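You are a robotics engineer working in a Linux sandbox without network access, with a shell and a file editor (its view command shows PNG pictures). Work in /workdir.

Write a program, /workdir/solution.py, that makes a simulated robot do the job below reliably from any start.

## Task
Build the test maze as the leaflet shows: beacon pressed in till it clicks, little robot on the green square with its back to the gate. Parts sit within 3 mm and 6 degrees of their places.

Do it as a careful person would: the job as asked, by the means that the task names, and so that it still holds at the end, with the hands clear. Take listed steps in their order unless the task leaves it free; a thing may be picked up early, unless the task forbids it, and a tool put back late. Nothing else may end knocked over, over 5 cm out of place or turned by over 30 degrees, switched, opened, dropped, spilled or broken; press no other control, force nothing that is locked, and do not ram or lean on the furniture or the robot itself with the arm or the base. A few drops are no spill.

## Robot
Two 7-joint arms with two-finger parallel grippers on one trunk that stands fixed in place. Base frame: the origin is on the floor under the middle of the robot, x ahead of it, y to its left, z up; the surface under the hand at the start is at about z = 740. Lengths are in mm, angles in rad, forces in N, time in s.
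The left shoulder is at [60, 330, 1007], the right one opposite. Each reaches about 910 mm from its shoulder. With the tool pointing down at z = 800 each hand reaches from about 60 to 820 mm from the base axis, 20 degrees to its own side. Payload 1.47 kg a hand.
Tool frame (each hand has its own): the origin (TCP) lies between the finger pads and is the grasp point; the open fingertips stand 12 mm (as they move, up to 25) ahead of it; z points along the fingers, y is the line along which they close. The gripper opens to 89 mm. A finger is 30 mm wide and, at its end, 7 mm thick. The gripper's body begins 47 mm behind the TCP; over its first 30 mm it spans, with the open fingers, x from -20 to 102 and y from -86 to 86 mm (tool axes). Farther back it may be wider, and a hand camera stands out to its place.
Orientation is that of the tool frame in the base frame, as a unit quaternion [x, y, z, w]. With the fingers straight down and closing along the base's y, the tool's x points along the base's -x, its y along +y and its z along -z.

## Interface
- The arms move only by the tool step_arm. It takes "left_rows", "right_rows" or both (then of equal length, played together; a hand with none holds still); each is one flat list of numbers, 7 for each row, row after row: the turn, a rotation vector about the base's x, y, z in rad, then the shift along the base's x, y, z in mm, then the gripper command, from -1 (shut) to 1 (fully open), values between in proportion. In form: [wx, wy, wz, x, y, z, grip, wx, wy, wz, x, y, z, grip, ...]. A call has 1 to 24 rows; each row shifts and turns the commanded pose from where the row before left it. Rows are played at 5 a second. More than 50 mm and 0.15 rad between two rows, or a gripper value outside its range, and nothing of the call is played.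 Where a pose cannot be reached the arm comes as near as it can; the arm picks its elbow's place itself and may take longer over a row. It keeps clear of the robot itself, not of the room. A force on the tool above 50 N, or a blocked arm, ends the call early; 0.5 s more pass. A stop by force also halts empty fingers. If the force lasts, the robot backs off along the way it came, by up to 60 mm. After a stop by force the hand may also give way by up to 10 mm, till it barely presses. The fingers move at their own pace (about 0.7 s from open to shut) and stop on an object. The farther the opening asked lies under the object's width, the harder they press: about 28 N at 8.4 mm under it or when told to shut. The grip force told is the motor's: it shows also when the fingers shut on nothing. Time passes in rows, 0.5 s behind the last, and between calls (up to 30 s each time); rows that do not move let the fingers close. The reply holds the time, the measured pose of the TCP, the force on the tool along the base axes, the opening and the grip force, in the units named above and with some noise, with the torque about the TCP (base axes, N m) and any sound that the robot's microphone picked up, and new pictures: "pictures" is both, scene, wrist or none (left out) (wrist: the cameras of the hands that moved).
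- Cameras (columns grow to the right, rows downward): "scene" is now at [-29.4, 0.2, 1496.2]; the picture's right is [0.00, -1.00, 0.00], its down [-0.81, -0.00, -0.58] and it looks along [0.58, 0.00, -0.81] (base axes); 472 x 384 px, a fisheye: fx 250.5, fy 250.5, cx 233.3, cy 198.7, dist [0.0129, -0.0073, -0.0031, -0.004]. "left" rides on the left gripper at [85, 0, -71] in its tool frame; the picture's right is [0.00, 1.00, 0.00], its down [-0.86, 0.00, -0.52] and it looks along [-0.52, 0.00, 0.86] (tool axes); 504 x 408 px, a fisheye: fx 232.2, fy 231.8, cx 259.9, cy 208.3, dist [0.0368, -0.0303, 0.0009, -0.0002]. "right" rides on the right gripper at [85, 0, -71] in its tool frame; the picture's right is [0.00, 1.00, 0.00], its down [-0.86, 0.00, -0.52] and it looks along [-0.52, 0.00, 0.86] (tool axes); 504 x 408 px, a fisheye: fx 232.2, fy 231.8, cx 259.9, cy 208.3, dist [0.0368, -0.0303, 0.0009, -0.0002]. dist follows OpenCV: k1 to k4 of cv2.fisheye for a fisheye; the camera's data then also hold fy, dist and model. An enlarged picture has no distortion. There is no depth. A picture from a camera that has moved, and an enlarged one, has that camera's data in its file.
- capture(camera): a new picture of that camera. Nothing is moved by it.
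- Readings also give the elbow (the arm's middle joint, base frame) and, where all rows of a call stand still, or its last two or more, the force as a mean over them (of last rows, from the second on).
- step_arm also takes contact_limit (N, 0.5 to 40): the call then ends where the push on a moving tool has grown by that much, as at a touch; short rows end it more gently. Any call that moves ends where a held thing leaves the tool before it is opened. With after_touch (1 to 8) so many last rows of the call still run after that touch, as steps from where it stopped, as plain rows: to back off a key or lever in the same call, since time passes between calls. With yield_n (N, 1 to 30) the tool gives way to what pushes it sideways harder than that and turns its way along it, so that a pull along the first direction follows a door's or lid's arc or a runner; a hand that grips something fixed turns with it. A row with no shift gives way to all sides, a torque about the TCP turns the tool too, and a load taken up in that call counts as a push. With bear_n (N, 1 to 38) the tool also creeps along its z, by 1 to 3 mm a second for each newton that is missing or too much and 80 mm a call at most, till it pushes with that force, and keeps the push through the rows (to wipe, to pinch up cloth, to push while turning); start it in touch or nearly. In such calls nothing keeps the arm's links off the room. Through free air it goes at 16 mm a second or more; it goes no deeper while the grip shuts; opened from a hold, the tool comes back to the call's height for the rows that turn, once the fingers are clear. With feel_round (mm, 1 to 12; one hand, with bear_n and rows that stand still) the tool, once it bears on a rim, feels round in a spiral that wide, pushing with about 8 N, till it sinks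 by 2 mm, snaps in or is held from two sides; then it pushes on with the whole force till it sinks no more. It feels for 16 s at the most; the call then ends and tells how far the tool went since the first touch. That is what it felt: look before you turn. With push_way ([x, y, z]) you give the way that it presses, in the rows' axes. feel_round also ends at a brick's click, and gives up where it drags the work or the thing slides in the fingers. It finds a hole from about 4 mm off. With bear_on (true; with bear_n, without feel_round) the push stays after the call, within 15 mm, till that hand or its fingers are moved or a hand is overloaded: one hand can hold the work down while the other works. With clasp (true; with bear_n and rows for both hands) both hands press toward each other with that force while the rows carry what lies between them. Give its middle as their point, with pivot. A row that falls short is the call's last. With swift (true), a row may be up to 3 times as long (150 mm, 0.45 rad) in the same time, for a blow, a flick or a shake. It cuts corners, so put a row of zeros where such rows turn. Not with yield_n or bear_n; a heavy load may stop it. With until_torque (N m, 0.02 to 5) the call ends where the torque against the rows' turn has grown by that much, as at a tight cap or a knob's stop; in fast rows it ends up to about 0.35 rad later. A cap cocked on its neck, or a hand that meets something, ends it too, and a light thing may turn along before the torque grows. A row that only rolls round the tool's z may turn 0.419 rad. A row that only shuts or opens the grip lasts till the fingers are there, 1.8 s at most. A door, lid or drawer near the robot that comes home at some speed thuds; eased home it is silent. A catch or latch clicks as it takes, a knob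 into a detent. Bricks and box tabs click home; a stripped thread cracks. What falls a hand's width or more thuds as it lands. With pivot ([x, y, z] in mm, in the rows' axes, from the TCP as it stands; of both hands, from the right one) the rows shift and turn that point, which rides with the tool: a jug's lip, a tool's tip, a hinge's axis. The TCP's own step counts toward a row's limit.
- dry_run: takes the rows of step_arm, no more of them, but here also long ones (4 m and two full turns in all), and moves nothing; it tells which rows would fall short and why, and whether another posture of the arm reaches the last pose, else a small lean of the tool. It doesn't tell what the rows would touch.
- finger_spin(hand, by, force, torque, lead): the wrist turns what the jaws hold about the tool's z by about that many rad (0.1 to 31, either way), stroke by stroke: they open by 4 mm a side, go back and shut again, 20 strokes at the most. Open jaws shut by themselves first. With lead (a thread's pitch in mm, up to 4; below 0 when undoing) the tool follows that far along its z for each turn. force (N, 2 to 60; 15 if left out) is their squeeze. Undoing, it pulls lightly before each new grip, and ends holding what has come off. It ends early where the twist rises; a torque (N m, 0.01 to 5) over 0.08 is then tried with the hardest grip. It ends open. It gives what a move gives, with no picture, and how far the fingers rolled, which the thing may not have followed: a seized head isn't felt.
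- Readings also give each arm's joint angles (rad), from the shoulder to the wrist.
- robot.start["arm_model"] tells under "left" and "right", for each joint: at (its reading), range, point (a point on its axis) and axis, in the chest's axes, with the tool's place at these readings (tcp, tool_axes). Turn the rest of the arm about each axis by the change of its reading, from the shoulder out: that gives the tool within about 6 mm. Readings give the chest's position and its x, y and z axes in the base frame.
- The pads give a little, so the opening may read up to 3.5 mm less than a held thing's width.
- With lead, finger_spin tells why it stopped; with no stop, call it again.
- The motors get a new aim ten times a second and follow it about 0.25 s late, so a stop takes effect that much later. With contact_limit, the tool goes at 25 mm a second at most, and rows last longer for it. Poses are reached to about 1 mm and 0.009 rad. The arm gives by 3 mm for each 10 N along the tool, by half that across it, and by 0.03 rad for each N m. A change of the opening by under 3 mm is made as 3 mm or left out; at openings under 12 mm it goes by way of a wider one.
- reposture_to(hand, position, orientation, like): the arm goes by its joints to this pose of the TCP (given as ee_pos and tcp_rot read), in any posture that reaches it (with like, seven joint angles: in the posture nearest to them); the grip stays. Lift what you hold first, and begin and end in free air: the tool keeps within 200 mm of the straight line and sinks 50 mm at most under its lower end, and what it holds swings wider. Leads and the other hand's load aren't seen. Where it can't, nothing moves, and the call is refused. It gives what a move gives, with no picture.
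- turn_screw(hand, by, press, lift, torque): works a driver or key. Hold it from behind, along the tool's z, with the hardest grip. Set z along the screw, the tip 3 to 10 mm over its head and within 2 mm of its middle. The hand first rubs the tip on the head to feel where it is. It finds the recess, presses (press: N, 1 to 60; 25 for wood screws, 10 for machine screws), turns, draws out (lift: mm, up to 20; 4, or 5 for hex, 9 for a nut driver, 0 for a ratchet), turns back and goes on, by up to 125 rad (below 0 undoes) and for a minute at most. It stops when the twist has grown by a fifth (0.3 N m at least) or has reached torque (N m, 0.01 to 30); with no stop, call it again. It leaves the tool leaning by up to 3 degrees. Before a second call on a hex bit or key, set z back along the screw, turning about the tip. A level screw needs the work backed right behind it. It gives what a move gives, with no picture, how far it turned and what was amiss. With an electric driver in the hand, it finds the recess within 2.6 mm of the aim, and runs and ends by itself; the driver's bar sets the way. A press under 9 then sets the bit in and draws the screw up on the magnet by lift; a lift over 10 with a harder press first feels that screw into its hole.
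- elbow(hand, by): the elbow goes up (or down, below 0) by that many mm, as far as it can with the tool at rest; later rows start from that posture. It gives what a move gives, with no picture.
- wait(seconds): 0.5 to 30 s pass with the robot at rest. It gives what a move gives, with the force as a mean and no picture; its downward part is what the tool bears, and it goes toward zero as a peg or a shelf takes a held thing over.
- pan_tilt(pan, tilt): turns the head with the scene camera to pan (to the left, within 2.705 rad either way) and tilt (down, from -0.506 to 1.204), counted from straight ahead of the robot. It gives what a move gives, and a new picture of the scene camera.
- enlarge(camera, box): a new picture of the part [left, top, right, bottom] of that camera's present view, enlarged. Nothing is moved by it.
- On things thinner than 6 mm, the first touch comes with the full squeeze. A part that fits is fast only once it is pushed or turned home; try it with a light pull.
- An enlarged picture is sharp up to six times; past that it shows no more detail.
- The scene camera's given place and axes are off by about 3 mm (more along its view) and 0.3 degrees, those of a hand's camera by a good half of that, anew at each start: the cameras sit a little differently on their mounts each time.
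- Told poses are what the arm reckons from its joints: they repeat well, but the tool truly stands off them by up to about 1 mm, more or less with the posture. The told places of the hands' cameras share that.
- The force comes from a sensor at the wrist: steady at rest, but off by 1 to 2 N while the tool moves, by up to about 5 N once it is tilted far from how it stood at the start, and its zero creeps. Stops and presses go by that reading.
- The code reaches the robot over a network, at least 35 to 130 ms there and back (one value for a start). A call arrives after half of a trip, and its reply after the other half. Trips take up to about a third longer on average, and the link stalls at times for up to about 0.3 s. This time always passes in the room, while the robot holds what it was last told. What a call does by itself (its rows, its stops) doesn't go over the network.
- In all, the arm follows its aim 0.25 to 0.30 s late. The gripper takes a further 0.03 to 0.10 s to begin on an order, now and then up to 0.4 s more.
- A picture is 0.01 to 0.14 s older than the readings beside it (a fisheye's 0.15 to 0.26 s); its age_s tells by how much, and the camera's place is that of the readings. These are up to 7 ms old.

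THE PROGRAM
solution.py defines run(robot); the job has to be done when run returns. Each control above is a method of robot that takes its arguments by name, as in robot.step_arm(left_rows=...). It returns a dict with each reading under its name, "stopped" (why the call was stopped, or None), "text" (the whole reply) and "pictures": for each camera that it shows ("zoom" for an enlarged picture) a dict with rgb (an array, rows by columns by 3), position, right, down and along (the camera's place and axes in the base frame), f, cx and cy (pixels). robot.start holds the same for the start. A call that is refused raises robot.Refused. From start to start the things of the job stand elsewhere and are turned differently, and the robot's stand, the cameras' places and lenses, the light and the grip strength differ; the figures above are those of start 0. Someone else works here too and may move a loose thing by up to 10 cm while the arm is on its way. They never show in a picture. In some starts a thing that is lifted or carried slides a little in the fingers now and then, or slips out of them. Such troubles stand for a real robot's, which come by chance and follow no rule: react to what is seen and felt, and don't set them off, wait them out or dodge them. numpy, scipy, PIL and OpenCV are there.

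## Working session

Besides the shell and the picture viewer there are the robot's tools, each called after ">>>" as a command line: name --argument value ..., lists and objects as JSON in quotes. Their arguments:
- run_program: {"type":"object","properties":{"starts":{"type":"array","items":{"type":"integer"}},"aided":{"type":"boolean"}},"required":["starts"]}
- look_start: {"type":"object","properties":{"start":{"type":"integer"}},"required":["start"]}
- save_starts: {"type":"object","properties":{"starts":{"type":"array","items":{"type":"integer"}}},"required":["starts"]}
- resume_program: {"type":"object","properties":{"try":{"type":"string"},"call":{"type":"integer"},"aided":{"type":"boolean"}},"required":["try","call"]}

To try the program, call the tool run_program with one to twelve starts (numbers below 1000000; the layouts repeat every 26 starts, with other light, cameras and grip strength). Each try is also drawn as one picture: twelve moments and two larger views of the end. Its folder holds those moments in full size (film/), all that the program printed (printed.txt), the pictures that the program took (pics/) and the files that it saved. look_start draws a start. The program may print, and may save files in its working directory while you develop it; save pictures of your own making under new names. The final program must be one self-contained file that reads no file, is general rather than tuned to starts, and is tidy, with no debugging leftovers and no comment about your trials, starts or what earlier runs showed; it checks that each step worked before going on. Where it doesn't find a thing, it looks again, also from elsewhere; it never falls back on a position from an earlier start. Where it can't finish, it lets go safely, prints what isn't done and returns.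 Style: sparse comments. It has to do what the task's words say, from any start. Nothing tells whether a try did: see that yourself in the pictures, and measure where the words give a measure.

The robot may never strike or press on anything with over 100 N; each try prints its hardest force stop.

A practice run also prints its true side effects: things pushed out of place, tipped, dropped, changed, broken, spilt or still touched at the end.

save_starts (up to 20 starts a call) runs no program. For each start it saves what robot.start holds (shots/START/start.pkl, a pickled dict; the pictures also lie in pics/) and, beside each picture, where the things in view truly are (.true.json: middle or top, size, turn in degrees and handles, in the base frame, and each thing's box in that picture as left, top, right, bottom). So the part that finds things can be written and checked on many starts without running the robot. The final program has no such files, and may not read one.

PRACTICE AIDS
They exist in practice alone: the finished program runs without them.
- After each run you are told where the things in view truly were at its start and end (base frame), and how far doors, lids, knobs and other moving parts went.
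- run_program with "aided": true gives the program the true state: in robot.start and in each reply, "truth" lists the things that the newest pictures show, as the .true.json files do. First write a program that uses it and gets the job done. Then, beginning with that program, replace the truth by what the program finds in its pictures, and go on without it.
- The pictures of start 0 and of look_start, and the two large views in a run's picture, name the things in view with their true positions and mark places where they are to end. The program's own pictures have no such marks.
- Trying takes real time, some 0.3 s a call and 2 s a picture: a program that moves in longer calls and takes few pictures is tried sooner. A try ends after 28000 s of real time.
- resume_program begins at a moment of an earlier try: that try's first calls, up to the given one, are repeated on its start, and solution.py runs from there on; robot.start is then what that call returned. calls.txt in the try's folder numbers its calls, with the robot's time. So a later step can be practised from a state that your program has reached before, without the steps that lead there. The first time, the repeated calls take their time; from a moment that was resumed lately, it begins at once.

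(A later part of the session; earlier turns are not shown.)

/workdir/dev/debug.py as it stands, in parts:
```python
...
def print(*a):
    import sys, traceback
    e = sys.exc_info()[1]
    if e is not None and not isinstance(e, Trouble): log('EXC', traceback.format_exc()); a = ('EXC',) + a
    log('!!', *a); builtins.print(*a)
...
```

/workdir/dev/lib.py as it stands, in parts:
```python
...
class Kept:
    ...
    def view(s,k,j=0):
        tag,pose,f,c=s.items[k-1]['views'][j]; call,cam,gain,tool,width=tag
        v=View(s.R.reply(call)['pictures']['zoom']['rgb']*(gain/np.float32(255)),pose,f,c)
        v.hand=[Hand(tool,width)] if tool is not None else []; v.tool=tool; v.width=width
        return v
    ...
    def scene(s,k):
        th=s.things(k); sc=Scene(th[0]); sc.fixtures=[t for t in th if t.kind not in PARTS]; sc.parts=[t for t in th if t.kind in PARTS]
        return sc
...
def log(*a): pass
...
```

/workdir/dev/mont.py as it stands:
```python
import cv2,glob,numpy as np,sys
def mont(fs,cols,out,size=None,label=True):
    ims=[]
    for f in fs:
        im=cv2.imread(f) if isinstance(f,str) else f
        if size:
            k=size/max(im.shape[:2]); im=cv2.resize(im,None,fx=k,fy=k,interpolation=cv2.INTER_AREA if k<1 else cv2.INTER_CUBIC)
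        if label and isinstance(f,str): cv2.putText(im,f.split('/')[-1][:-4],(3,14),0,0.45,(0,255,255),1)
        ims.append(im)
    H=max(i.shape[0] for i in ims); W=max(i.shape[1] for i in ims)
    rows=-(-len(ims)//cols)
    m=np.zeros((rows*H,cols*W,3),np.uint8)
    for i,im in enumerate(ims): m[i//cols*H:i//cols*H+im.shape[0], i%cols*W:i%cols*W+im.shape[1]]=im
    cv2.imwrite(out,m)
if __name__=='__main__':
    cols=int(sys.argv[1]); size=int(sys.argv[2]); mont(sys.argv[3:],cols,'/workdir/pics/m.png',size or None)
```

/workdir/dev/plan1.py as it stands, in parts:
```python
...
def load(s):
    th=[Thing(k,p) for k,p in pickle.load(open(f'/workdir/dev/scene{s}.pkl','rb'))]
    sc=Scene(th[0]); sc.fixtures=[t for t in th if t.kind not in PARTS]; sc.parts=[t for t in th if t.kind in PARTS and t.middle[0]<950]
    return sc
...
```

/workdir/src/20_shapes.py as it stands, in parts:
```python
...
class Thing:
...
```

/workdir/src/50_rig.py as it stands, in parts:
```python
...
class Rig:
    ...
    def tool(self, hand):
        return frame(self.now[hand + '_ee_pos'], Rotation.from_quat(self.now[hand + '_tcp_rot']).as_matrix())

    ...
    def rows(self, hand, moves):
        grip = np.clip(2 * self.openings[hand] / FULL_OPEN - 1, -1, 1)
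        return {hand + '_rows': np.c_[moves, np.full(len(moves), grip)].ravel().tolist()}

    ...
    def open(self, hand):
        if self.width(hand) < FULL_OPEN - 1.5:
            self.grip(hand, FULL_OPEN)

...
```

```bash
cd /workdir; ls start0 start0/pics; cat start0/pics/000_scene.json | head -c 1500; echo; ls shots/0 shots/0/pics; python3 - <<'EOF'
import json,glob
for f in glob.glob('/workdir/shots/0/pics/*scene.true.json'):
    d=json.load(open(f)); d=d if isinstance(d,list) else d.get('things',d)
    for t in d:
        if t['name'] not in('maze post','maze wall'): print(t)
EOF
ls runs/031_start2704 runs/031_start2704/film
```

```text
start0:
pics

start0/pics:
000_left.json
000_left.png
000_right.json
000_right.png
000_scene.json
000_scene.png
{"position": [-29.4, 0.2, 1496.2], "right": [0.0022, -1.0, 0.0], "down": [-0.814, -0.0018, -0.5808], "along": [0.5808, 0.0013, -0.814], "f": 250.5, "cx": 233.3, "cy": 198.7, "fy": 250.5, "dist": [0.0129, -0.0073, -0.0031, -0.004], "model": "fisheye", "age_s": 0.233}
shots/0:
pics
start.pkl

shots/0/pics:
000_left.json
000_left.png
000_left.true.json
000_right.json
000_right.png
000_right.true.json
000_scene.json
000_scene.png
000_scene.true.json
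{'name': 'green gate', 'centre': [464.0, -304.0, 758.0], 'size': [74.0, 10.0, 36.0], 'yaw': -93.0, 'tilt': 0, 'foot_top_z': [740.0, 776.0], 'box': [304, 200, 326, 209]}
{'name': 'little robot', 'centre': [530.0, 497.0, 766.0], 'size': [45.0, 51.0, 52.0], 'yaw': 47.0, 'tilt': 0, 'foot_top_z': [740.0, 792.0], 'box': [102, 181, 115, 198]}
{'name': 'beacon', 'centre': [435.0, 416.0, 752.0], 'size': [24.0, 24.0, 72.0], 'yaw': -176.0, 'tilt': 90, 'foot_top_z': [740.0, 764.0], 'box': [116, 202, 125, 221]}
{'name': 'post holder', 'centre': [600.0, 300.0, 748.0], 'size': [100.0, 200.0, 16.0], 'yaw': -90.0, 'tilt': 0, 'foot_top_z': [740.0, 756.0], 'box': [140, 158, 171, 199]}
runs/031_start2704:
calls.txt
debug.txt
film
film.png
k001_survey.jpg
k001_survey1.jpg
k001_survey2.jpg
k001_survey3.jpg
k001_survey4.jpg
k003_inspect.jpg
k005_inspect.jpg
k007_inspect.jpg
k009_inspect.jpg
k011_inspect.jpg
k013_inspect.jpg
k014_load.jpg
k015_aim.jpg
k016_load.jpg
k017_aim.jpg
k018_placed.jpg
k020_inspect.jpg
k022_inspect.jpg
k023_load.jpg
k024_aim.jpg
k025_load.jpg
k026_aim.jpg
k027_placed.jpg
k029_inspect.jpg
k031_inspect.jpg
k032_load.jpg
k033_aim.jpg
k034_load.jpg
k035_aim.jpg
k036_placed.jpg
k038_inspect.jpg
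k040_inspect.jpg
k041_load.jpg
k042_aim.jpg
k043_load.jpg
k044_aim.jpg
k045_placed.jpg
k047_inspect.jpg
k049_inspect.jpg
k050_load.jpg
k051_aim.jpg
k052_load.jpg
k053_aim.jpg
k054_placed.jpg
k056_inspect.jpg
k058_inspect.jpg
k060_inspect.jpg
k061_load.jpg
k062_load.jpg
k064_inspect.jpg
k066_inspect.jpg
k068_inspect.jpg
k069_load.jpg
k070_aim.jpg
k071_load.jpg
k072_aim.jpg
k073_placed.jpg
k075_inspect.jpg
k077_inspect.jpg
k078_load.jpg
k079_aim.jpg
k080_load.jpg
k081_aim.jpg
k082_placed.jpg
k084_inspect.jpg
k086_inspect.jpg
k087_load.jpg
k088_aim.jpg
k089_load.jpg
k090_aim.jpg
k091_load.jpg
k092_placed.jpg
k094_inspect.jpg
k096_inspect.jpg
k097_load.jpg
k098_aim.jpg
k099_load.jpg
k100_aim.jpg
k101_load.jpg
k102_placed.jpg
k104_inspect.jpg
k106_inspect.jpg
k107_load.jpg
k108_aim.jpg
k109_load.jpg
k110_aim.jpg
k111_load.jpg
k112_placed.jpg
k114_inspect.jpg
k116_inspect.jpg
k117_load.jpg
k118_aim.jpg
k119_load.jpg
k120_aim.jpg
k121_load.jpg
k122_placed.jpg
k124_inspect.jpg
k126_inspect.jpg
k128_inspect.jpg
k129_load.jpg
k130_load.jpg
k132_inspect.jpg
k134_inspect.jpg
k136_inspect.jpg
k137_load.jpg
k138_aim.jpg
k139_load.jpg
k140_aim.jpg
k141_load.jpg
k142_placed.jpg
k144_inspect.jpg
k146_inspect.jpg
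k148_inspect.jpg
k149_load.jpg
k151_inspect.jpg
k153_inspect.jpg
k154_review.jpg
k154_review1.jpg
k154_review2.jpg
k154_review3.jpg
k156_inspect.jpg
k158_inspect.jpg
k159_load.jpg
k160_aim.jpg
k161_load.jpg
k162_aim.jpg
k163_load.jpg
k164_placed.jpg
k166_inspect.jpg
k168_inspect.jpg
k169_load.jpg
k170_aim.jpg
k171_load.jpg
k172_aim.jpg
k173_placed.jpg
k175_inspect.jpg
k177_inspect.jpg
k178_load.jpg
k179_aim.jpg
k180_load.jpg
k181_aim.jpg
k182_load.jpg
k183_placed.jpg
k184_review.jpg
k184_review1.jpg
k184_review2.jpg
k184_review3.jpg
k185_review.jpg
k185_review1.jpg
k185_review2.jpg
k185_review3.jpg
k186_placed.jpg
kept.pkl
log.pkl
pics
printed.txt
solution.py

runs/031_start2704/film:
00_0s.png
01_54s.png
02_80s.png
03_120s.png
04_176s.png
05_225s.png
06_316s.png
07_389s.png
08_543s.png
09_751s.png
10_837s.png
11_966s.png
```

View /workdir/runs/031_start2704/film.png

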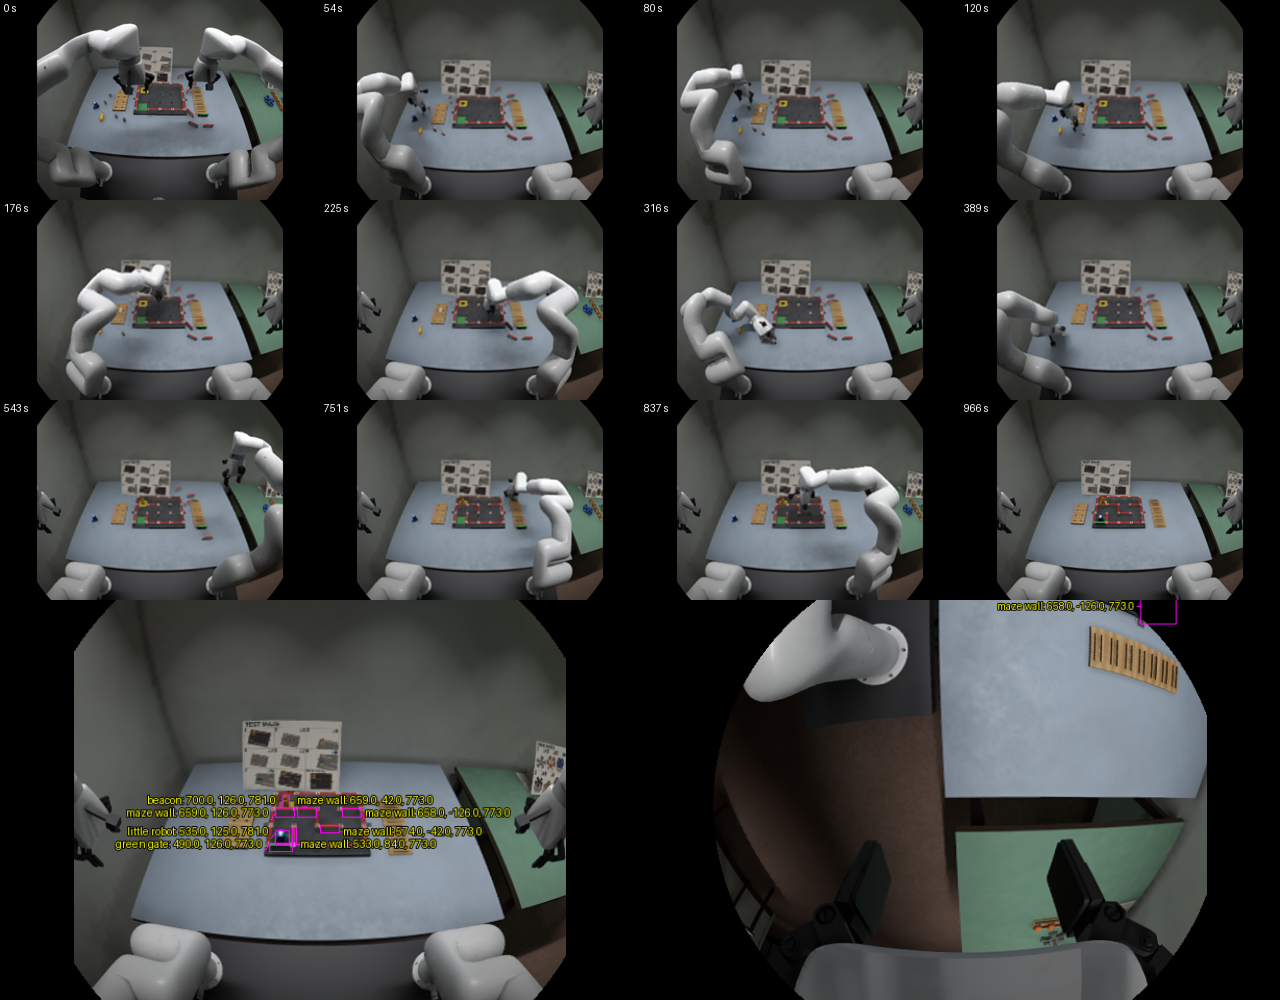

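```bash
cd /workdir; python3 dev/mont.py 2 600 runs/031_start2704/k184_review*.jpg; grep -n 'robot\|MOVE\|!!' runs/031_start2704/debug.txt | cut -c1-200 | tail -22; tail -42 runs/031_start2704/debug.txt | cut -c1-160
```

```text
74:MOVE post at [746, 238, 763] 0 [('left', 16, 0, 0.3)] 152.2
101:MOVE post at [414, 236, 763] 0 [('right', 16, 0, 0.3)] 189.2
128:MOVE post at [708, 224, 763] 0 [('left', 16, 0, 0.5)] 235.8
155:MOVE post at [618, 292, 764] 90 [('left', 16, 0, 2.9), ('right', 16, 0, 0.5)] 282.2
175:MOVE post at [349, 150, 763] 0 [('right', 16, 0, 0.5)] 320.6
202:MOVE beacon at [437, 415, 752] 90 [('left', 24, 0, 7.5)] 368.5
235:MOVE wall at [480, -209, 758] 0 [('right', 10, 0, 0.6)] 428.4
266:MOVE wall at [390, -219, 758] 0 [('left', 10, 0, 0.4)] 481.8
297:MOVE wall at [698, -237, 764] 10 [('right', 10, 0, 2.3)] 535.3
328:MOVE wall at [376, -326, 757] 0 [('right', 10, 0, 1.3)] 587.0
359:MOVE wall at [873, -180, 759] 0 [('right', 74, 0, 2.1), ('right', 10, 0, 0.6)] 637.0
379:MOVE wall at [344, 154, 758] 0 [('right', 10, 0, 0.6)] 685.4
410:MOVE wall at [787, -277, 758] 0 [('right', 74, 0, 1.2), ('right', 10, 0, 0.5)] 736.4
424:!! The wall slipped out.
441:MOVE wall at [351, 148, 758] 0 [('right', 10, 0, 0.4)] 784.9
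472:MOVE robot at [530, 497, 766] 0 [('left', 24, 0, 4.5)] 838.8
498: placed robot [-14.08  -0.27  -1.14] 1.4 0.6 0.50 0.52 all 0.76 rival 0.57
499:MOVE gate at [463, -303, 758] 0 [('right', 10, 0, 5.1)] 887.6
544: placed robot [-11.12   0.74  -1.7 ] 2.9 0.3 0.25 0.73 all 0.66 rival 0.41
548: placed robot [-10.93   0.48  -0.96] 2.6 0.6 0.18 0.75 all 0.83 rival 0.66
552: placed robot [-12.23  -0.19  -1.26] 1.8 0.8 0.45 0.57 all 0.78 rival 0.54
553:!! real 853 cpu 96 calls 605 clock 966
   [k179 aim c570]
 aim [ -0.46   0.33 -40.71] [-0.21  0.07  0.01]
  descend False [-0.26 -0.03 -0.03]
  fits [(0.1, 0.88), (1.6, 0.78), (8.3, 0.75), (1.7, 0.79), (10.8, 0.7), (6.2, 0.74)]
  load [-0.02 -0.05 -0.06] [ 0.05 -0.02  0.06] 0.88
   [k180 load c574]
  board [-0.16  0.06 -0.54] [-0.04  0.08 -0.01] 0.85 0.85
   [k181 aim c574]
 aim [-0.02  0.14 -0.53] [-0.02  0.03  0.06]
  fits [(0.1, 0.91), (0.7, 0.83), (1.0, 0.82), (21.4, 0.68), (14.0, 0.7), (19.1, 0.65)]
  load [ 0.01  0.05 -0.05] [-0.06  0.01 -0.01] 0.91
   [k182 load c577]
 dip 0 -1 [ 0.18 -0.32 -4.46] 0.08761305540073705 [-0.2  1.4  0.1]
 seat 8 [0.61 0.45 0.04] [0.  0.3 0.3] True
  release 1.3 13.2
  board [-0.15  0.1  -0.22] [0.05 0.05 0.06] 0.86 0.85
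   [k183 placed c583]
 placed gate [ 0.17 -0.52 -1.15] 1.2 0.6 0.98 1.00 all 0.97 rival 0.83
  board [ 1.28 -0.65  0.37] [ 0.   -0.31  0.14] 0.77 0.78
 placed post [ 0.25 -0.19  0.48] 0.5 0.6 0.75 0.75 all 0.77 rival 0.47
 placed post [ 0.03 -0.21  0.51] 0.6 0.4 0.82 0.81 all 0.74 rival 0.44
 placed post [0.5  0.23 0.63] 0.8 0.7 0.70 0.68 all 0.64 rival 0.31
 placed post [ 0.25 -0.41  0.37] 0.5 0.6 0.66 0.66 all 0.75 rival 0.33
 placed post [0.23 0.21 0.51] 0.6 0.3 0.82 0.83 all 0.79 rival 0.49
 placed post [0.07 0.25 0.95] 1.0 0.5 0.74 0.73 all 0.75 rival 0.61
 placed beacon [-0.11 -0.27  0.37] 0.5 0.4 0.81 0.79 all 0.81 rival 0.62
 placed wall [ 0.53  0.51 -0.43] 0.9 0.4 0.91 0.89 all 0.96 rival 0.82
 placed wall [-0.48 -0.32  1.91] 2.0 0.4 0.67 0.68 all 0.89 rival 0.73
 placed wall [ 0.06 -0.01  0.49] 0.5 0.9 0.50 0.51 all 0.87 rival 0.55
 placed wall [-0.05  0.1   0.82] 0.9 1.2 0.61 0.59 all 0.89 rival 0.67
 placed wall [0.16 0.51 0.94] 1.1 0.4 0.83 0.91 all 0.95 rival 0.89
 placed wall [0.58 0.35 0.11] 0.7 0.4 0.83 0.84 all 0.92 rival 0.83
 placed robot [-11.12   0.74  -1.7 ] 2.9 0.3 0.25 0.73 all 0.66 rival 0.41
 placed gate [ 0.19  0.63 -0.25] 0.7 0.1 0.80 0.83 all 0.87 rival 0.78
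   [k184 review c591]
  board [-0.27  1.1   0.1 ] [-0.07  0.26 -0.22] 0.78 0.81
 placed robot [-10.93   0.48  -0.96] 2.6 0.6 0.18 0.75 all 0.83 rival 0.66
   [k185 review c598]
  board [ 0.61 -0.39 -0.51] [ 0.27 -0.3   0.2 ] 0.75 0.75
   [k186 placed c603]
 placed robot [-12.23  -0.19  -1.26] 1.8 0.8 0.45 0.57 all 0.78 rival 0.54
!! real 853 cpu 96 calls 605 clock 966
```

View /workdir/pics/m.png

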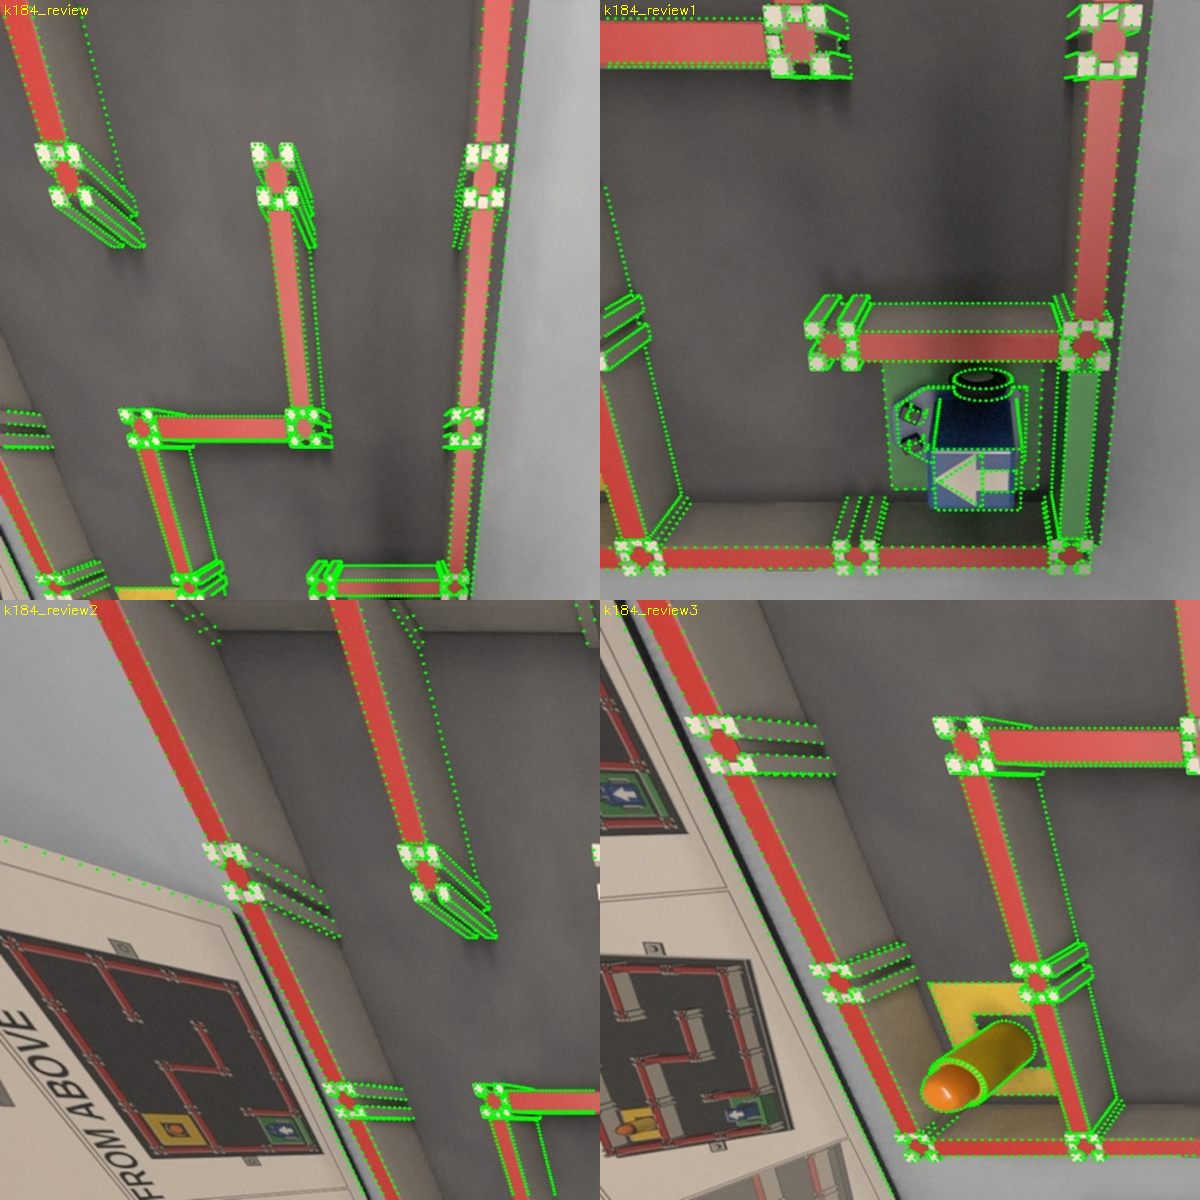

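View /workdir/start0/pics/000_scene.png

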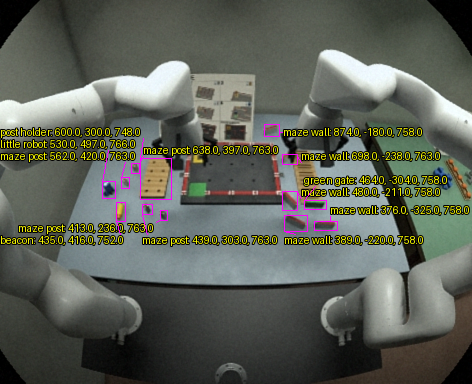

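```bash
cd /workdir; export OMP_NUM_THREADS=1; cat > /tmp/c.py <<'EOF'
exec(open('/workdir/dev/lib.py').read())
for d in sorted(glob.glob('/workdir/runs/02[56]_*')+glob.glob('/workdir/runs/031_*')):
    if d.endswith('78'): continue
    K=Kept(d)
    ks=[k for k,it in enumerate(K.items,1) if it['name']=='placed' and it['extra'][0][0]=='robot']
    if not ks: continue
    k=ks[0]; it=K.items[k-1]
    def tr(call,name):
        for c in range(call,min(call+40,len(K.R.log))):
            r=K.R.log[c][2]
            for t in (r.get('truth') or []) if isinstance(r,dict) else []:
                if t['name']==name: return t
    t=tr(it['call'],'little robot'); b=tr(it['call'],'beacon')
    if t is None: print(d[-12:],'no truth'); continue
    j=max(i for i,x in enumerate(K.items[:k],1) if x['name']=='load')
    v=K.view(j); held=K.items[j-1]['extra'][0][1]; t0=tr(K.items[j-1]['call'],'little robot')
    board=K.scene(k).board.pose
    print(d[-12:],K.items[j-1]['views'][0][0][1],'truth',t['centre'],t['yaw'],t['tilt'],'board',board[:3,3],'| held err',Thing('robot',held).middle-t0['centre'],t0['yaw'],t0['tilt'],'tool x',v.tool[:3,0],'z',v.tool[:3,2])
EOF
python3 /tmp/c.py
```

```text
/025_start59 left truth [533.0, 177.0, 781.0] -90.0 0 board [615.56  50.88 753.65] | held err [ 0.01  0.02 -3.02] -90.0 0 tool x [0.   0.98 0.17] z [ 0.    0.17 -0.98]
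/025_start60 right truth [532.0, 126.0, 781.0] -90.0 0 board [616.36  -0.32 753.98] | held err [-0.38 -0.08 -1.09] -90.0 2 tool x [-0.    0.97  0.26] z [ 0.    0.26 -0.97]
/025_start61 right truth [532.0, 76.0, 781.0] -90.0 0 board [616.15 -51.54 754.42] | held err [ 1.41 -1.22 -3.07] -90.0 1 tool x [-1.    0.    0.07] z [-0.07 -0.   -1.  ]
/025_start64 right truth [533.0, 177.0, 781.0] -90.0 0 board [616.93  50.99 754.39] | held err [-0.03 -0.24 -0.75] -90.0 0 tool x [-0.    0.96  0.26] z [ 0.    0.26 -0.96]
/026_start80 left truth [514.0, 126.0, 781.0] 90.0 0 board [615.62   0.03 753.77] | held err [15.14  0.25 -0.83] 90.0 6 tool x [-0.78  0.   -0.62] z [ 0.62 -0.01 -0.78]
/026_start81 left truth [583.0, 176.0, 781.0] -90.0 0 board [666.4   49.46 754.96] | held err [ 0.98 -0.87 -0.36] -90.0 0 tool x [0.01 1.   0.  ] z [ 0.01  0.   -1.  ]
/026_start84 left truth [534.0, 225.0, 781.0] -90.0 0 board [616.42 100.13 754.44] | held err [-0.46  0.33 -1.5 ] -90.0 0 tool x [1.   0.   0.08] z [ 0.08  0.   -1.  ]
/026_start86 right truth [533.0, 127.0, 781.0] -90.0 0 board [615.34   1.83 753.76] | held err [-0.76  0.24 -1.7 ] -90.0 0 tool x [-0.    0.99  0.17] z [-0.    0.17 -0.99]
/026_start88 left truth [533.0, 125.0, 781.0] -90.0 0 board [615.74  -0.48 753.67] | held err [ 0.47  0.19 -1.48] -90.0 0 tool x [ 0.   -1.   -0.01] z [ 0.    0.01 -1.  ]
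/026_start89 left truth [533.0, 27.0, 781.0] -90.0 0 board [ 616.5  -100.29  754.91] | held err [ 0.57 -0.54 -1.53] -90.0 0 tool x [ 1.   -0.    0.09] z [ 0.09 -0.   -1.  ]
31_start2603 left truth [583.0, 177.0, 781.0] -90.0 0 board [665.24  48.98 754.53] | held err [ 0.27 -1.08 -1.3 ] -90.0 0 tool x [ 0.    1.   -0.02] z [ 0.01 -0.02 -1.  ]
31_start2608 right truth [533.0, 126.0, 781.0] -90.0 0 board [615.72  -0.42 754.65] | held err [ 0.09 -0.08 -0.24] -90.0 1 tool x [0.01 0.99 0.15] z [ 0.    0.15 -0.99]
31_start2704 left truth [533.0, 125.0, 781.0] -90.0 0 board [616.05   0.08 753.94] | held err [ 0.02 -0.46 -1.73] -90.0 1 tool x [ 1. -0.  0.] z [ 0.  0. -1.]
31_start5233 left truth [532.0, 177.0, 781.0] -90.0 0 board [615.35  50.5  754.21] | held err [-0.15 -0.03 -1.94] -90.0 1 tool x [0.01 0.97 0.24] z [ 0.    0.24 -0.97]
31_start7811 left truth [533.0, 26.0, 781.0] -90.0 0 board [ 615.73 -100.13  754.39] | held err [ 0.44 -0.41 -0.93] -90.0 1 tool x [1.   0.01 0.07] z [ 0.07  0.   -1.  ]
/031_start80 left truth [533.0, 125.0, 781.0] -90.0 0 board [616.16  -0.74 754.78] | held err [-0.28  1.1  -3.21] -90.0 2 tool x [ 0.   -0.98  0.19] z [ 0.02 -0.19 -0.98]
```

```bash
cd /workdir; export OMP_NUM_THREADS=1; cat > /tmp/c.py <<'EOF'
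exec(open('/workdir/dev/lib.py').read())
for d in sorted(glob.glob('/workdir/runs/02[56]_*')+glob.glob('/workdir/runs/031_*')):
    if d.endswith('78'): continue
    K=Kept(d)
    ks=[k for k,it in enumerate(K.items,1) if it['name']=='placed' and it['extra'][0][0]=='robot']
    if not ks: continue
    c0=K.items[ks[0]-1]['call']; out=[]; last=None; clock=0
    for c in range(c0-3,len(K.R.log)):
        r=K.R.log[c][2]
        if not isinstance(r,dict): continue
        clock=r.get('clock',clock)
        for t in (r.get('truth') or []):
            if t['name']=='little robot' and (t['centre'],t['yaw'])!=last:
                last=(t['centre'],t['yaw']); out.append('c%d t%.0f %s %s'%(c,clock,t['centre'][:2],t['yaw']))
    print(d[-12:],' | '.join(out[:9]),'end %.0f'%clock)
EOF
python3 /tmp/c.py
```

```text
/025_start59 c521 t868 [533.0, 177.0] -90.0 end 948
/025_start60 c649 t1075 [532.0, 126.0] -90.0 | c667 t1104 [532.0, 125.0] -90.0 | c668 t1104 [532.0, 125.0] -90.0 | c669 t1106 [533.0, 125.0] -90.0 | c672 t1108 [533.0, 125.0] -89.0 | c673 t1112 [533.0, 125.0] -89.0 | c675 t1112 [533.0, 125.0] -89.0 | c677 t1116 [533.0, 125.0] -89.0 | c791 t1272 [534.0, 125.0] -90.0 end 1298
/025_start61 c556 t898 [532.0, 76.0] -90.0 | c591 t962 [535.0, 76.0] -91.0 end 992
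/025_start64 c555 t926 [533.0, 177.0] -90.0 | c583 t972 [533.0, 177.0] -89.0 end 996
/026_start80 c658 t1068 [514.0, 126.0] 90.0 | c688 t1118 [514.0, 127.0] 90.0 | c689 t1119 [514.0, 126.0] 90.0 | c690 t1121 [514.0, 127.0] 90.0 | c723 t1166 [514.0, 126.0] 89.0 | c724 t1170 [514.0, 127.0] 89.0 | c726 t1176 [531.0, 133.0] -49.0 | c727 t1178 [534.0, 126.0] -90.0 | c730 t1180 [533.0, 126.0] -90.0 end 1218
/026_start81 c516 t881 [583.0, 176.0] -90.0 | c543 t926 [585.0, 176.0] -89.0 end 956
/026_start84 c487 t763 [534.0, 225.0] -90.0 | c514 t806 [535.0, 225.0] -90.0 end 834
/026_start86 c670 t1150 [533.0, 127.0] -90.0 | c699 t1199 [534.0, 127.0] -90.0 end 1225
/026_start88 c463 t774 [533.0, 125.0] -90.0 | c490 t817 [535.0, 125.0] -89.0 end 829
/026_start89 c467 t763 [533.0, 27.0] -90.0 end 929
31_start2603 c532 t881 [583.0, 177.0] -90.0 end 940
31_start2608 c597 t956 [533.0, 126.0] -90.0 | c624 t999 [535.0, 126.0] -89.0 end 1020
31_start2704 c551 t886 [533.0, 125.0] -90.0 | c579 t933 [535.0, 125.0] -90.0 end 966
31_start5233 c521 t856 [532.0, 177.0] -90.0 end 930
31_start7811 c469 t732 [533.0, 26.0] -90.0 | c578 t925 [534.0, 26.0] -90.0 end 938
/031_start80 c571 t948 [533.0, 125.0] -90.0 | c600 t999 [534.0, 125.0] -90.0 end 1019
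```

```bash
cd /workdir; export OMP_NUM_THREADS=1; cat > /tmp/c.py <<'EOF'
exec(open('/workdir/dev/lib.py').read())
for d,c in (('031_start2704',579),('031_start2608',624),('025_start61',591),('031_start5233',None),('031_start2603',None),('026_start89',None)):
    K=Kept(d); L=K.R.log
    if c is None: c=[it['call'] for it in K.items if it['name']=='placed' and it['extra'][0][0]=='gate'][0]-4
    print(d)
    for i in range(c-3,c+4):
        n,kw,r=L[i]
        if n!='step_arm': print('  ',i,n); continue
        h='left' if 'left_rows' in kw else 'right'; rows=np.array(kw[h+'_rows']).reshape(-1,7)
        R=Rotation.from_quat(r[h+'_tcp_rot']).as_matrix()
        rob=[t['centre'] for t in r.get('truth') or [] if t['name']=='little robot']
        print('  ',i,len(rows),rows[:,3:6].sum(0),'open %.1f'%((rows[-1,6]+1)*44.5),'w',r[h+'_width'],r[h+'_ee_pos'],'z',R[:,2],'F',r[h+'_wrist_force'],rob)
EOF
python3 /tmp/c.py
```

```text
031_start2704
   576 21 [  0.1   0.  -10. ] open 0.0 w 9.9 [489.8, 128.2, 833.6] z [ 0.   -0.09 -1.  ] F [-0.2, 1.4, 0.1] [[533.0, 125.0, 781.0]]
   577 enlarge
   578 21 [  0.    0.  -38.5] open 0.0 w 9.9 [490.1, 129.0, 802.1] z [ 0.   -0.09 -1.  ] F [0.0, 0.3, 0.3] [[533.0, 125.0, 781.0]]
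   579 3 [0. 0. 0.] open 12.6 w 13.2 [489.8, 128.8, 801.9] z [ 0.   -0.09 -1.  ] F [-0.2, 0.4, -0.2] [[535.0, 125.0, 781.0]]
   580 10 [-0.1  0.  69.2] open 12.6 w 13.2 [489.8, 128.6, 871.1] z [ 0.   -0.09 -1.  ] F [0.2, 0.4, -0.1] [[535.0, 125.0, 781.0]]
   581 3 [0. 0. 0.] open 89.0 w 88.8 [489.8, 128.5, 871.0] z [ 0.   -0.09 -1.  ] F [0.3, 0.3, -0.2] [[535.0, 125.0, 781.0]]
   582 enlarge
031_start2608
   621 20 [  0.   -0.2 -10. ] open 0.0 w 9.9 [490.3, 119.5, 827.0] z [ 0.01  0.26 -0.97] F [0.2, 1.1, 0.5] [[533.0, 126.0, 781.0]]
   622 enlarge
   623 20 [  0.    0.  -37.9] open 0.0 w 9.9 [490.1, 119.9, 795.9] z [ 0.01  0.26 -0.97] F [0.4, 0.1, 1.1] [[533.0, 126.0, 781.0]]
   624 3 [0. 0. 0.] open 12.6 w 12.7 [490.1, 120.0, 795.9] z [ 0.01  0.26 -0.97] F [0.6, 0.2, 0.3] [[535.0, 126.0, 781.0]]
   625 11 [-0.6  0.  76.2] open 12.6 w 12.7 [489.4, 119.9, 872.1] z [ 0.01  0.26 -0.97] F [0.2, 0.2, 0.4] [[535.0, 126.0, 781.0]]
   626 3 [0. 0. 0.] open 89.0 w 88.3 [489.4, 119.8, 872.0] z [ 0.01  0.26 -0.97] F [0.4, 0.3, 0.5] [[535.0, 126.0, 781.0]]
   627 enlarge
025_start61
   588 19 [  0.1   0.  -10. ] open 0.0 w 10.0 [489.9, 83.5, 824.9] z [-0.   -0.17 -0.99] F [0.5, -0.6, 0.6] [[532.0, 76.0, 781.0]]
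   589 enlarge
   590 20 [  0.   0. -38.] open 0.0 w 10.0 [491.0, 83.4, 793.8] z [-0.   -0.17 -0.99] F [0.2, 0.4, 0.9] [[532.0, 76.0, 781.0]]
   591 3 [0. 0. 0.] open 12.6 w 12.8 [491.1, 83.3, 793.7] z [-0.   -0.17 -0.99] F [0.3, 0.4, 0.3] [[535.0, 76.0, 781.0]]
   592 11 [ 0.3  0.  76.8] open 12.6 w 13.2 [491.4, 83.2, 870.3] z [-0.   -0.17 -0.99] F [0.2, 0.5, 0.6] [[535.0, 76.0, 781.0]]
   593 3 [0. 0. 0.] open 89.0 w 88.8 [491.5, 83.1, 870.2] z [-0.   -0.17 -0.99] F [0.3, 0.5, 0.6] [[535.0, 76.0, 781.0]]
   594 enlarge
031_start5233
   547 20 [  0.   -0.1 -10. ] open 0.0 w 9.9 [490.8, 176.2, 829.0] z [-0.   -0.01 -1.  ] F [0.1, 0.4, -0.6] [[532.0, 177.0, 781.0]]
   548 enlarge
   549 21 [  0.    0.  -38.1] open 0.0 w 9.9 [491.2, 176.6, 797.9] z [-0.   -0.01 -1.  ] F [-0.3, 0.4, 0.8] [[532.0, 177.0, 781.0]]
   550 3 [0. 0. 0.] open 12.6 w 12.9 [491.2, 176.6, 797.8] z [-0.   -0.01 -1.  ] F [-0.2, 0.4, -0.2] [[532.0, 177.0, 781.0]]
   551 10 [ 0.2  0.  71.5] open 12.6 w 12.9 [491.5, 177.1, 869.0] z [-0.   -0.01 -1.  ] F [0.1, 0.4, -0.2] [[532.0, 177.0, 781.0]]
   552 3 [0. 0. 0.] open 89.0 w 88.8 [491.6, 177.0, 868.9] z [-0.   -0.01 -1.  ] F [0.0, 0.3, -0.3] [[532.0, 177.0, 781.0]]
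   553 enlarge
031_start2603
   555 19 [ -0.1   0.1 -10. ] open 0.0 w 10.1 [540.0, 177.6, 831.6] z [-0.   -0.27 -0.96] F [0.5, 1.7, 0.4] [[583.0, 177.0, 781.0]]
   556 enlarge
   557 21 [  0.    0.  -38.3] open 0.0 w 10.1 [540.1, 177.3, 800.2] z [-0.   -0.26 -0.97] F [-0.4, 0.2, 1.3] [[583.0, 177.0, 781.0]]
   558 3 [0. 0. 0.] open 12.6 w 12.7 [540.1, 177.4, 800.1] z [-0.   -0.27 -0.96] F [0.1, 0.1, 0.4] [[583.0, 177.0, 781.0]]
   559 10 [ 0.1  0.  72. ] open 12.6 w 12.7 [539.8, 177.7, 871.8] z [-0.   -0.27 -0.96] F [0.2, 0.4, 0.4] [[583.0, 177.0, 781.0]]
   560 3 [0. 0. 0.] open 89.0 w 88.7 [539.8, 177.5, 871.7] z [-0.   -0.27 -0.96] F [0.2, 0.3, 0.5] [[583.0, 177.0, 781.0]]
   561 enlarge
026_start89
   545 20 [ -0.1   0.1 -10. ] open 0.0 w 9.9 [489.7, 26.0, 827.6] z [ 0.   -0.01 -1.  ] F [0.0, -1.1, 0.2] [[533.0, 27.0, 781.0]]
   546 enlarge
   547 20 [  0.    0.  -37.5] open 0.0 w 9.9 [490.2, 25.0, 796.8] z [ 0. -0. -1.] F [-0.1, 0.0, 0.6] [[533.0, 27.0, 781.0]]
   548 3 [0. 0. 0.] open 12.6 w 12.9 [490.1, 25.0, 796.8] z [ 0. -0. -1.] F [0.0, 0.0, 0.2] [[533.0, 27.0, 781.0]]
   549 11 [-0.1  0.  72.6] open 12.6 w 12.9 [490.2, 24.7, 869.4] z [ 0.   -0.01 -1.  ] F [0.0, 0.0, 0.3] [[533.0, 27.0, 781.0]]
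   550 3 [0. 0. 0.] open 89.0 w 88.8 [490.2, 24.6, 869.2] z [ 0. -0. -1.] F [0.0, 0.0, 0.2] [[533.0, 27.0, 781.0]]
   551 enlarge
```

```bash
cd /workdir; sed -n '574,582p' runs/031_start2704/calls.txt | cut -c1-150; cp solution.py /tmp/solution_keep.py; cat > solution.py <<'EOF'
import numpy as np
def run(robot):
    def rob(r): return [(t['centre'],t['yaw']) for t in r.get('truth') or [] if t['name']=='little robot']
    def grip(w,n=3):
        r=robot.step_arm(right_rows=[0,0,0,0,0,0,2*w/89-1]*n,pictures='scene')
        print('ask',w,'got',r['right_width'],r['right_ee_pos'],r['right_wrist_force'],rob(r))
    print(robot.start['right_ee_pos'],robot.start['right_width'],rob(robot.start))
    for w in (13.3,0,14.2,0,15.5,0,17,0,12.6,0,19,0,21):
        grip(w)
EOF
```

```text
574 921.0 s enlarge
575 922.5 s step_arm
576 927.3 s step_arm
577 927.3 s enlarge
578 932.0 s step_arm
579 933.1 s step_arm
580 935.7 s step_arm
581 937.5 s step_arm
582 937.5 s enlarge
```

>>> resume_program --try "031_start2704" --call 578 --aided true

```text
start 2704: the program ran to its end; ended at 950 s after 13 calls; force stops 0; side effects: maze robot is still touched; picture: runs/032_start2704/film.png
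truly, at the start (base frame, mm): maze post middle [413.0, 236.0, 763.0], turned 91.0 degrees; maze post middle [562.0, 420.0, 763.0], turned -31.0 degrees; maze post middle [638.0, 397.0, 763.0], turned -11.0 degrees; maze post middle [707.0, 224.0, 763.0], turned 160.0 degrees; maze post middle [746.0, 238.0, 763.0], turned -23.0 degrees; maze post middle [439.0, 303.0, 763.0], turned 137.0 degrees; maze wall middle [389.0, -220.0, 758.0], turned 60.0 degrees; maze wall middle [698.0, -238.0, 763.0], turned -59.0 degrees; maze wall middle [874.0, -180.0, 758.0], turned 118.0 degrees; maze wall middle [480.0, -211.0, 758.0], turned 35.0 degrees; maze wall middle [376.0, -325.0, 758.0], turned 87.0 degrees; maze wall middle [786.0, -277.0, 758.0], turned -78.0 degrees; green gate middle [464.0, -304.0, 758.0], turned -93.0 degrees; little robot middle [530.0, 497.0, 766.0], turned 47.0 degrees; beacon middle [435.0, 416.0, 752.0], turned -176.0 degrees; wall holder middle [615.0, -300.0, 747.0], turned -90.0 degrees
truly, at the end (base frame, mm): maze post middle [574.0, -84.0, 768.0], turned 0.0 degrees; maze post middle [574.0, 0.0, 768.0], turned 90.0 degrees; maze post middle [574.0, 84.0, 768.0], turned 0.0 degrees; maze post middle [658.0, -84.0, 768.0], turned 90.0 degrees; maze post middle [658.0, 0.0, 768.0], turned 0.0 degrees; maze post middle [658.0, 84.0, 768.0], turned 90.0 degrees; maze wall middle [659.0, 42.0, 773.0], turned 90.0 degrees; maze wall middle [658.0, 126.0, 773.0], turned -90.0 degrees; maze wall middle [617.0, 0.0, 773.0], turned -1.0 degrees; maze wall middle [532.0, 84.0, 773.0], turned 0.0 degrees; maze wall middle [658.0, -125.0, 773.0], turned 90.0 degrees; maze wall middle [575.0, -41.0, 773.0], turned -90.0 degrees; green gate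 middle [491.0, 126.0, 773.0], turned -90.0 degrees; little robot middle [536.0, 125.0, 781.0], turned -90.0 degrees; beacon middle [700.0, 126.0, 781.0], turned -150.0 degrees; post holder middle [600.0, 300.0, 748.0], turned -90.0 degrees
[490.0, 128.9, 802.6] 9.9 [([533.0, 125.0, 781.0], -90.0)]
ask 13.3 got 12.7 [490.2, 127.9, 802.7] [0.1, 0.4, -0.1] [([535.0, 125.0, 781.0], -90.0)]
ask 0 got 9.9 [490.2, 127.9, 802.6] [0.1, 0.5, -0.1] [([535.0, 125.0, 781.0], -90.0)]
ask 14.2 got 14.0 [490.2, 128.0, 802.6] [0.1, 0.4, -0.1] [([535.0, 125.0, 781.0], -90.0)]
ask 0 got 9.9 [490.1, 128.0, 802.6] [0.0, 0.5, -0.1] [([535.0, 125.0, 781.0], -90.0)]
ask 15.5 got 14.8 [490.1, 128.0, 802.6] [0.1, 0.4, -0.1] [([535.0, 125.0, 781.0], -90.0)]
ask 0 got 9.9 [490.1, 128.0, 802.6] [0.1, 0.5, -0.2] [([535.0, 125.0, 781.0], -90.0)]
ask 17 got 17.2 [490.1, 128.0, 802.6] [0.1, 0.6, -0.1] [([535.0, 125.0, 781.0], -90.0)]
ask 0 got 9.9 [490.1, 128.0, 802.6] [0.1, 0.4, -0.1] [([535.0, 125.0, 781.0], -90.0)]
ask 12.6 got 12.7 [490.1, 128.0, 802.6] [0.1, 0.5, -0.1] [([535.0, 125.0, 781.0], -90.0)]
ask 0 got 9.9 [490.1, 128.0, 802.6] [0.0, 0.5, -0.1] [([535.0, 125.0, 781.0], -90.0)]
ask 19 got 19.2 [490.1, 128.0, 802.6] [0.1, 0.5, -0.1] [([536.0, 125.0, 781.0], -90.0)]
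ask 0 got 9.9 [490.1, 128.0, 802.5] [0.0, 0.5, -0.1] [([536.0, 125.0, 781.0], -90.0)]
ask 21 got 20.9 [490.0, 128.0, 802.6] [-0.2, 0.6, 0.0] [([536.0, 125.0, 781.0], -90.0)]
```

```bash
cd /workdir; sed -i 's/for w in (13.3.*/for w in (14.3,0,13.8,0,13.3,0,12.9,0,12.6,0,12.2,0,11.6):/' solution.py; cat solution.py | tail -3
```

```text
    print(robot.start['right_ee_pos'],robot.start['right_width'],rob(robot.start))
    for w in (14.3,0,13.8,0,13.3,0,12.9,0,12.6,0,12.2,0,11.6):
        grip(w)
```

>>> resume_program --try "031_start2704" --call 578 --aided true

```text
start 2704: the program ran to its end; ended at 950 s after 13 calls; force stops 0; side effects: none; picture: runs/033_start2704/film.png
truly, at the start (base frame, mm): maze post middle [413.0, 236.0, 763.0], turned 91.0 degrees; maze post middle [562.0, 420.0, 763.0], turned -31.0 degrees; maze post middle [638.0, 397.0, 763.0], turned -11.0 degrees; maze post middle [707.0, 224.0, 763.0], turned 160.0 degrees; maze post middle [746.0, 238.0, 763.0], turned -23.0 degrees; maze post middle [439.0, 303.0, 763.0], turned 137.0 degrees; maze wall middle [389.0, -220.0, 758.0], turned 60.0 degrees; maze wall middle [698.0, -238.0, 763.0], turned -59.0 degrees; maze wall middle [874.0, -180.0, 758.0], turned 118.0 degrees; maze wall middle [480.0, -211.0, 758.0], turned 35.0 degrees; maze wall middle [376.0, -325.0, 758.0], turned 87.0 degrees; maze wall middle [786.0, -277.0, 758.0], turned -78.0 degrees; green gate middle [464.0, -304.0, 758.0], turned -93.0 degrees; little robot middle [530.0, 497.0, 766.0], turned 47.0 degrees; beacon middle [435.0, 416.0, 752.0], turned -176.0 degrees; wall holder middle [615.0, -300.0, 747.0], turned -90.0 degrees
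truly, at the end (base frame, mm): maze post middle [574.0, 0.0, 768.0], turned 90.0 degrees; maze post middle [574.0, 84.0, 768.0], turned 0.0 degrees; maze post middle [658.0, 0.0, 768.0], turned 0.0 degrees; maze post middle [658.0, 84.0, 768.0], turned 90.0 degrees; maze wall middle [659.0, 42.0, 773.0], turned 90.0 degrees; maze wall middle [658.0, 126.0, 773.0], turned -90.0 degrees; maze wall middle [617.0, 0.0, 773.0], turned -1.0 degrees; maze wall middle [532.0, 84.0, 773.0], turned 0.0 degrees; maze wall middle [658.0, -125.0, 773.0], turned 90.0 degrees; maze wall middle [575.0, -41.0, 773.0], turned -90.0 degrees; green gate middle [490.0, 126.0, 773.0], turned -90.0 degrees; little robot middle [536.0, 125.0, 781.0], turned -90.0 degrees; beacon middle [700.0, 126.0, 781.0], turned -150.0 degrees; post holder middle [600.0, 300.0, 748.0], turned -90.0 degrees; maze leaflet middle [904.0, 114.0, 873.0], turned -93.0 degrees; wall holder middle [615.0, -300.0, 747.0], turned -90.0 degrees
[490.0, 128.9, 802.6] 9.9 [([533.0, 125.0, 781.0], -90.0)]
ask 14.3 got 14.0 [490.2, 127.9, 802.7] [0.1, 0.4, -0.1] [([535.0, 125.0, 781.0], -90.0)]
ask 0 got 9.9 [490.2, 127.9, 802.6] [0.1, 0.5, -0.1] [([535.0, 125.0, 781.0], -90.0)]
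ask 13.8 got 14.0 [490.2, 127.9, 802.6] [0.1, 0.4, -0.1] [([535.0, 125.0, 781.0], -90.0)]
ask 0 got 9.9 [490.1, 128.0, 802.6] [0.1, 0.5, 0.0] [([535.0, 125.0, 781.0], -90.0)]
ask 13.3 got 12.7 [490.1, 128.0, 802.6] [0.1, 0.4, -0.1] [([535.0, 125.0, 781.0], -90.0)]
ask 0 got 9.9 [490.1, 128.0, 802.6] [0.2, 0.5, -0.2] [([535.0, 125.0, 781.0], -90.0)]
ask 12.9 got 13.2 [490.1, 128.0, 802.6] [0.2, 0.5, -0.2] [([535.0, 125.0, 781.0], -90.0)]
ask 0 got 9.9 [490.1, 128.0, 802.6] [0.1, 0.4, -0.1] [([535.0, 125.0, 781.0], -90.0)]
ask 12.6 got 12.7 [490.1, 128.0, 802.6] [0.1, 0.5, -0.1] [([535.0, 125.0, 781.0], -90.0)]
ask 0 got 9.9 [490.1, 128.0, 802.5] [0.1, 0.5, -0.1] [([535.0, 125.0, 781.0], -90.0)]
ask 12.2 got 12.0 [490.1, 128.0, 802.5] [0.1, 0.5, -0.2] [([535.0, 125.0, 781.0], -90.0)]
ask 0 got 9.9 [490.1, 128.0, 802.5] [0.1, 0.5, -0.2] [([535.0, 125.0, 781.0], -90.0)]
ask 11.6 got 10.8 [490.1, 128.1, 802.5] [0.2, 0.6, -0.1] [([536.0, 125.0, 781.0], -90.0)]
```

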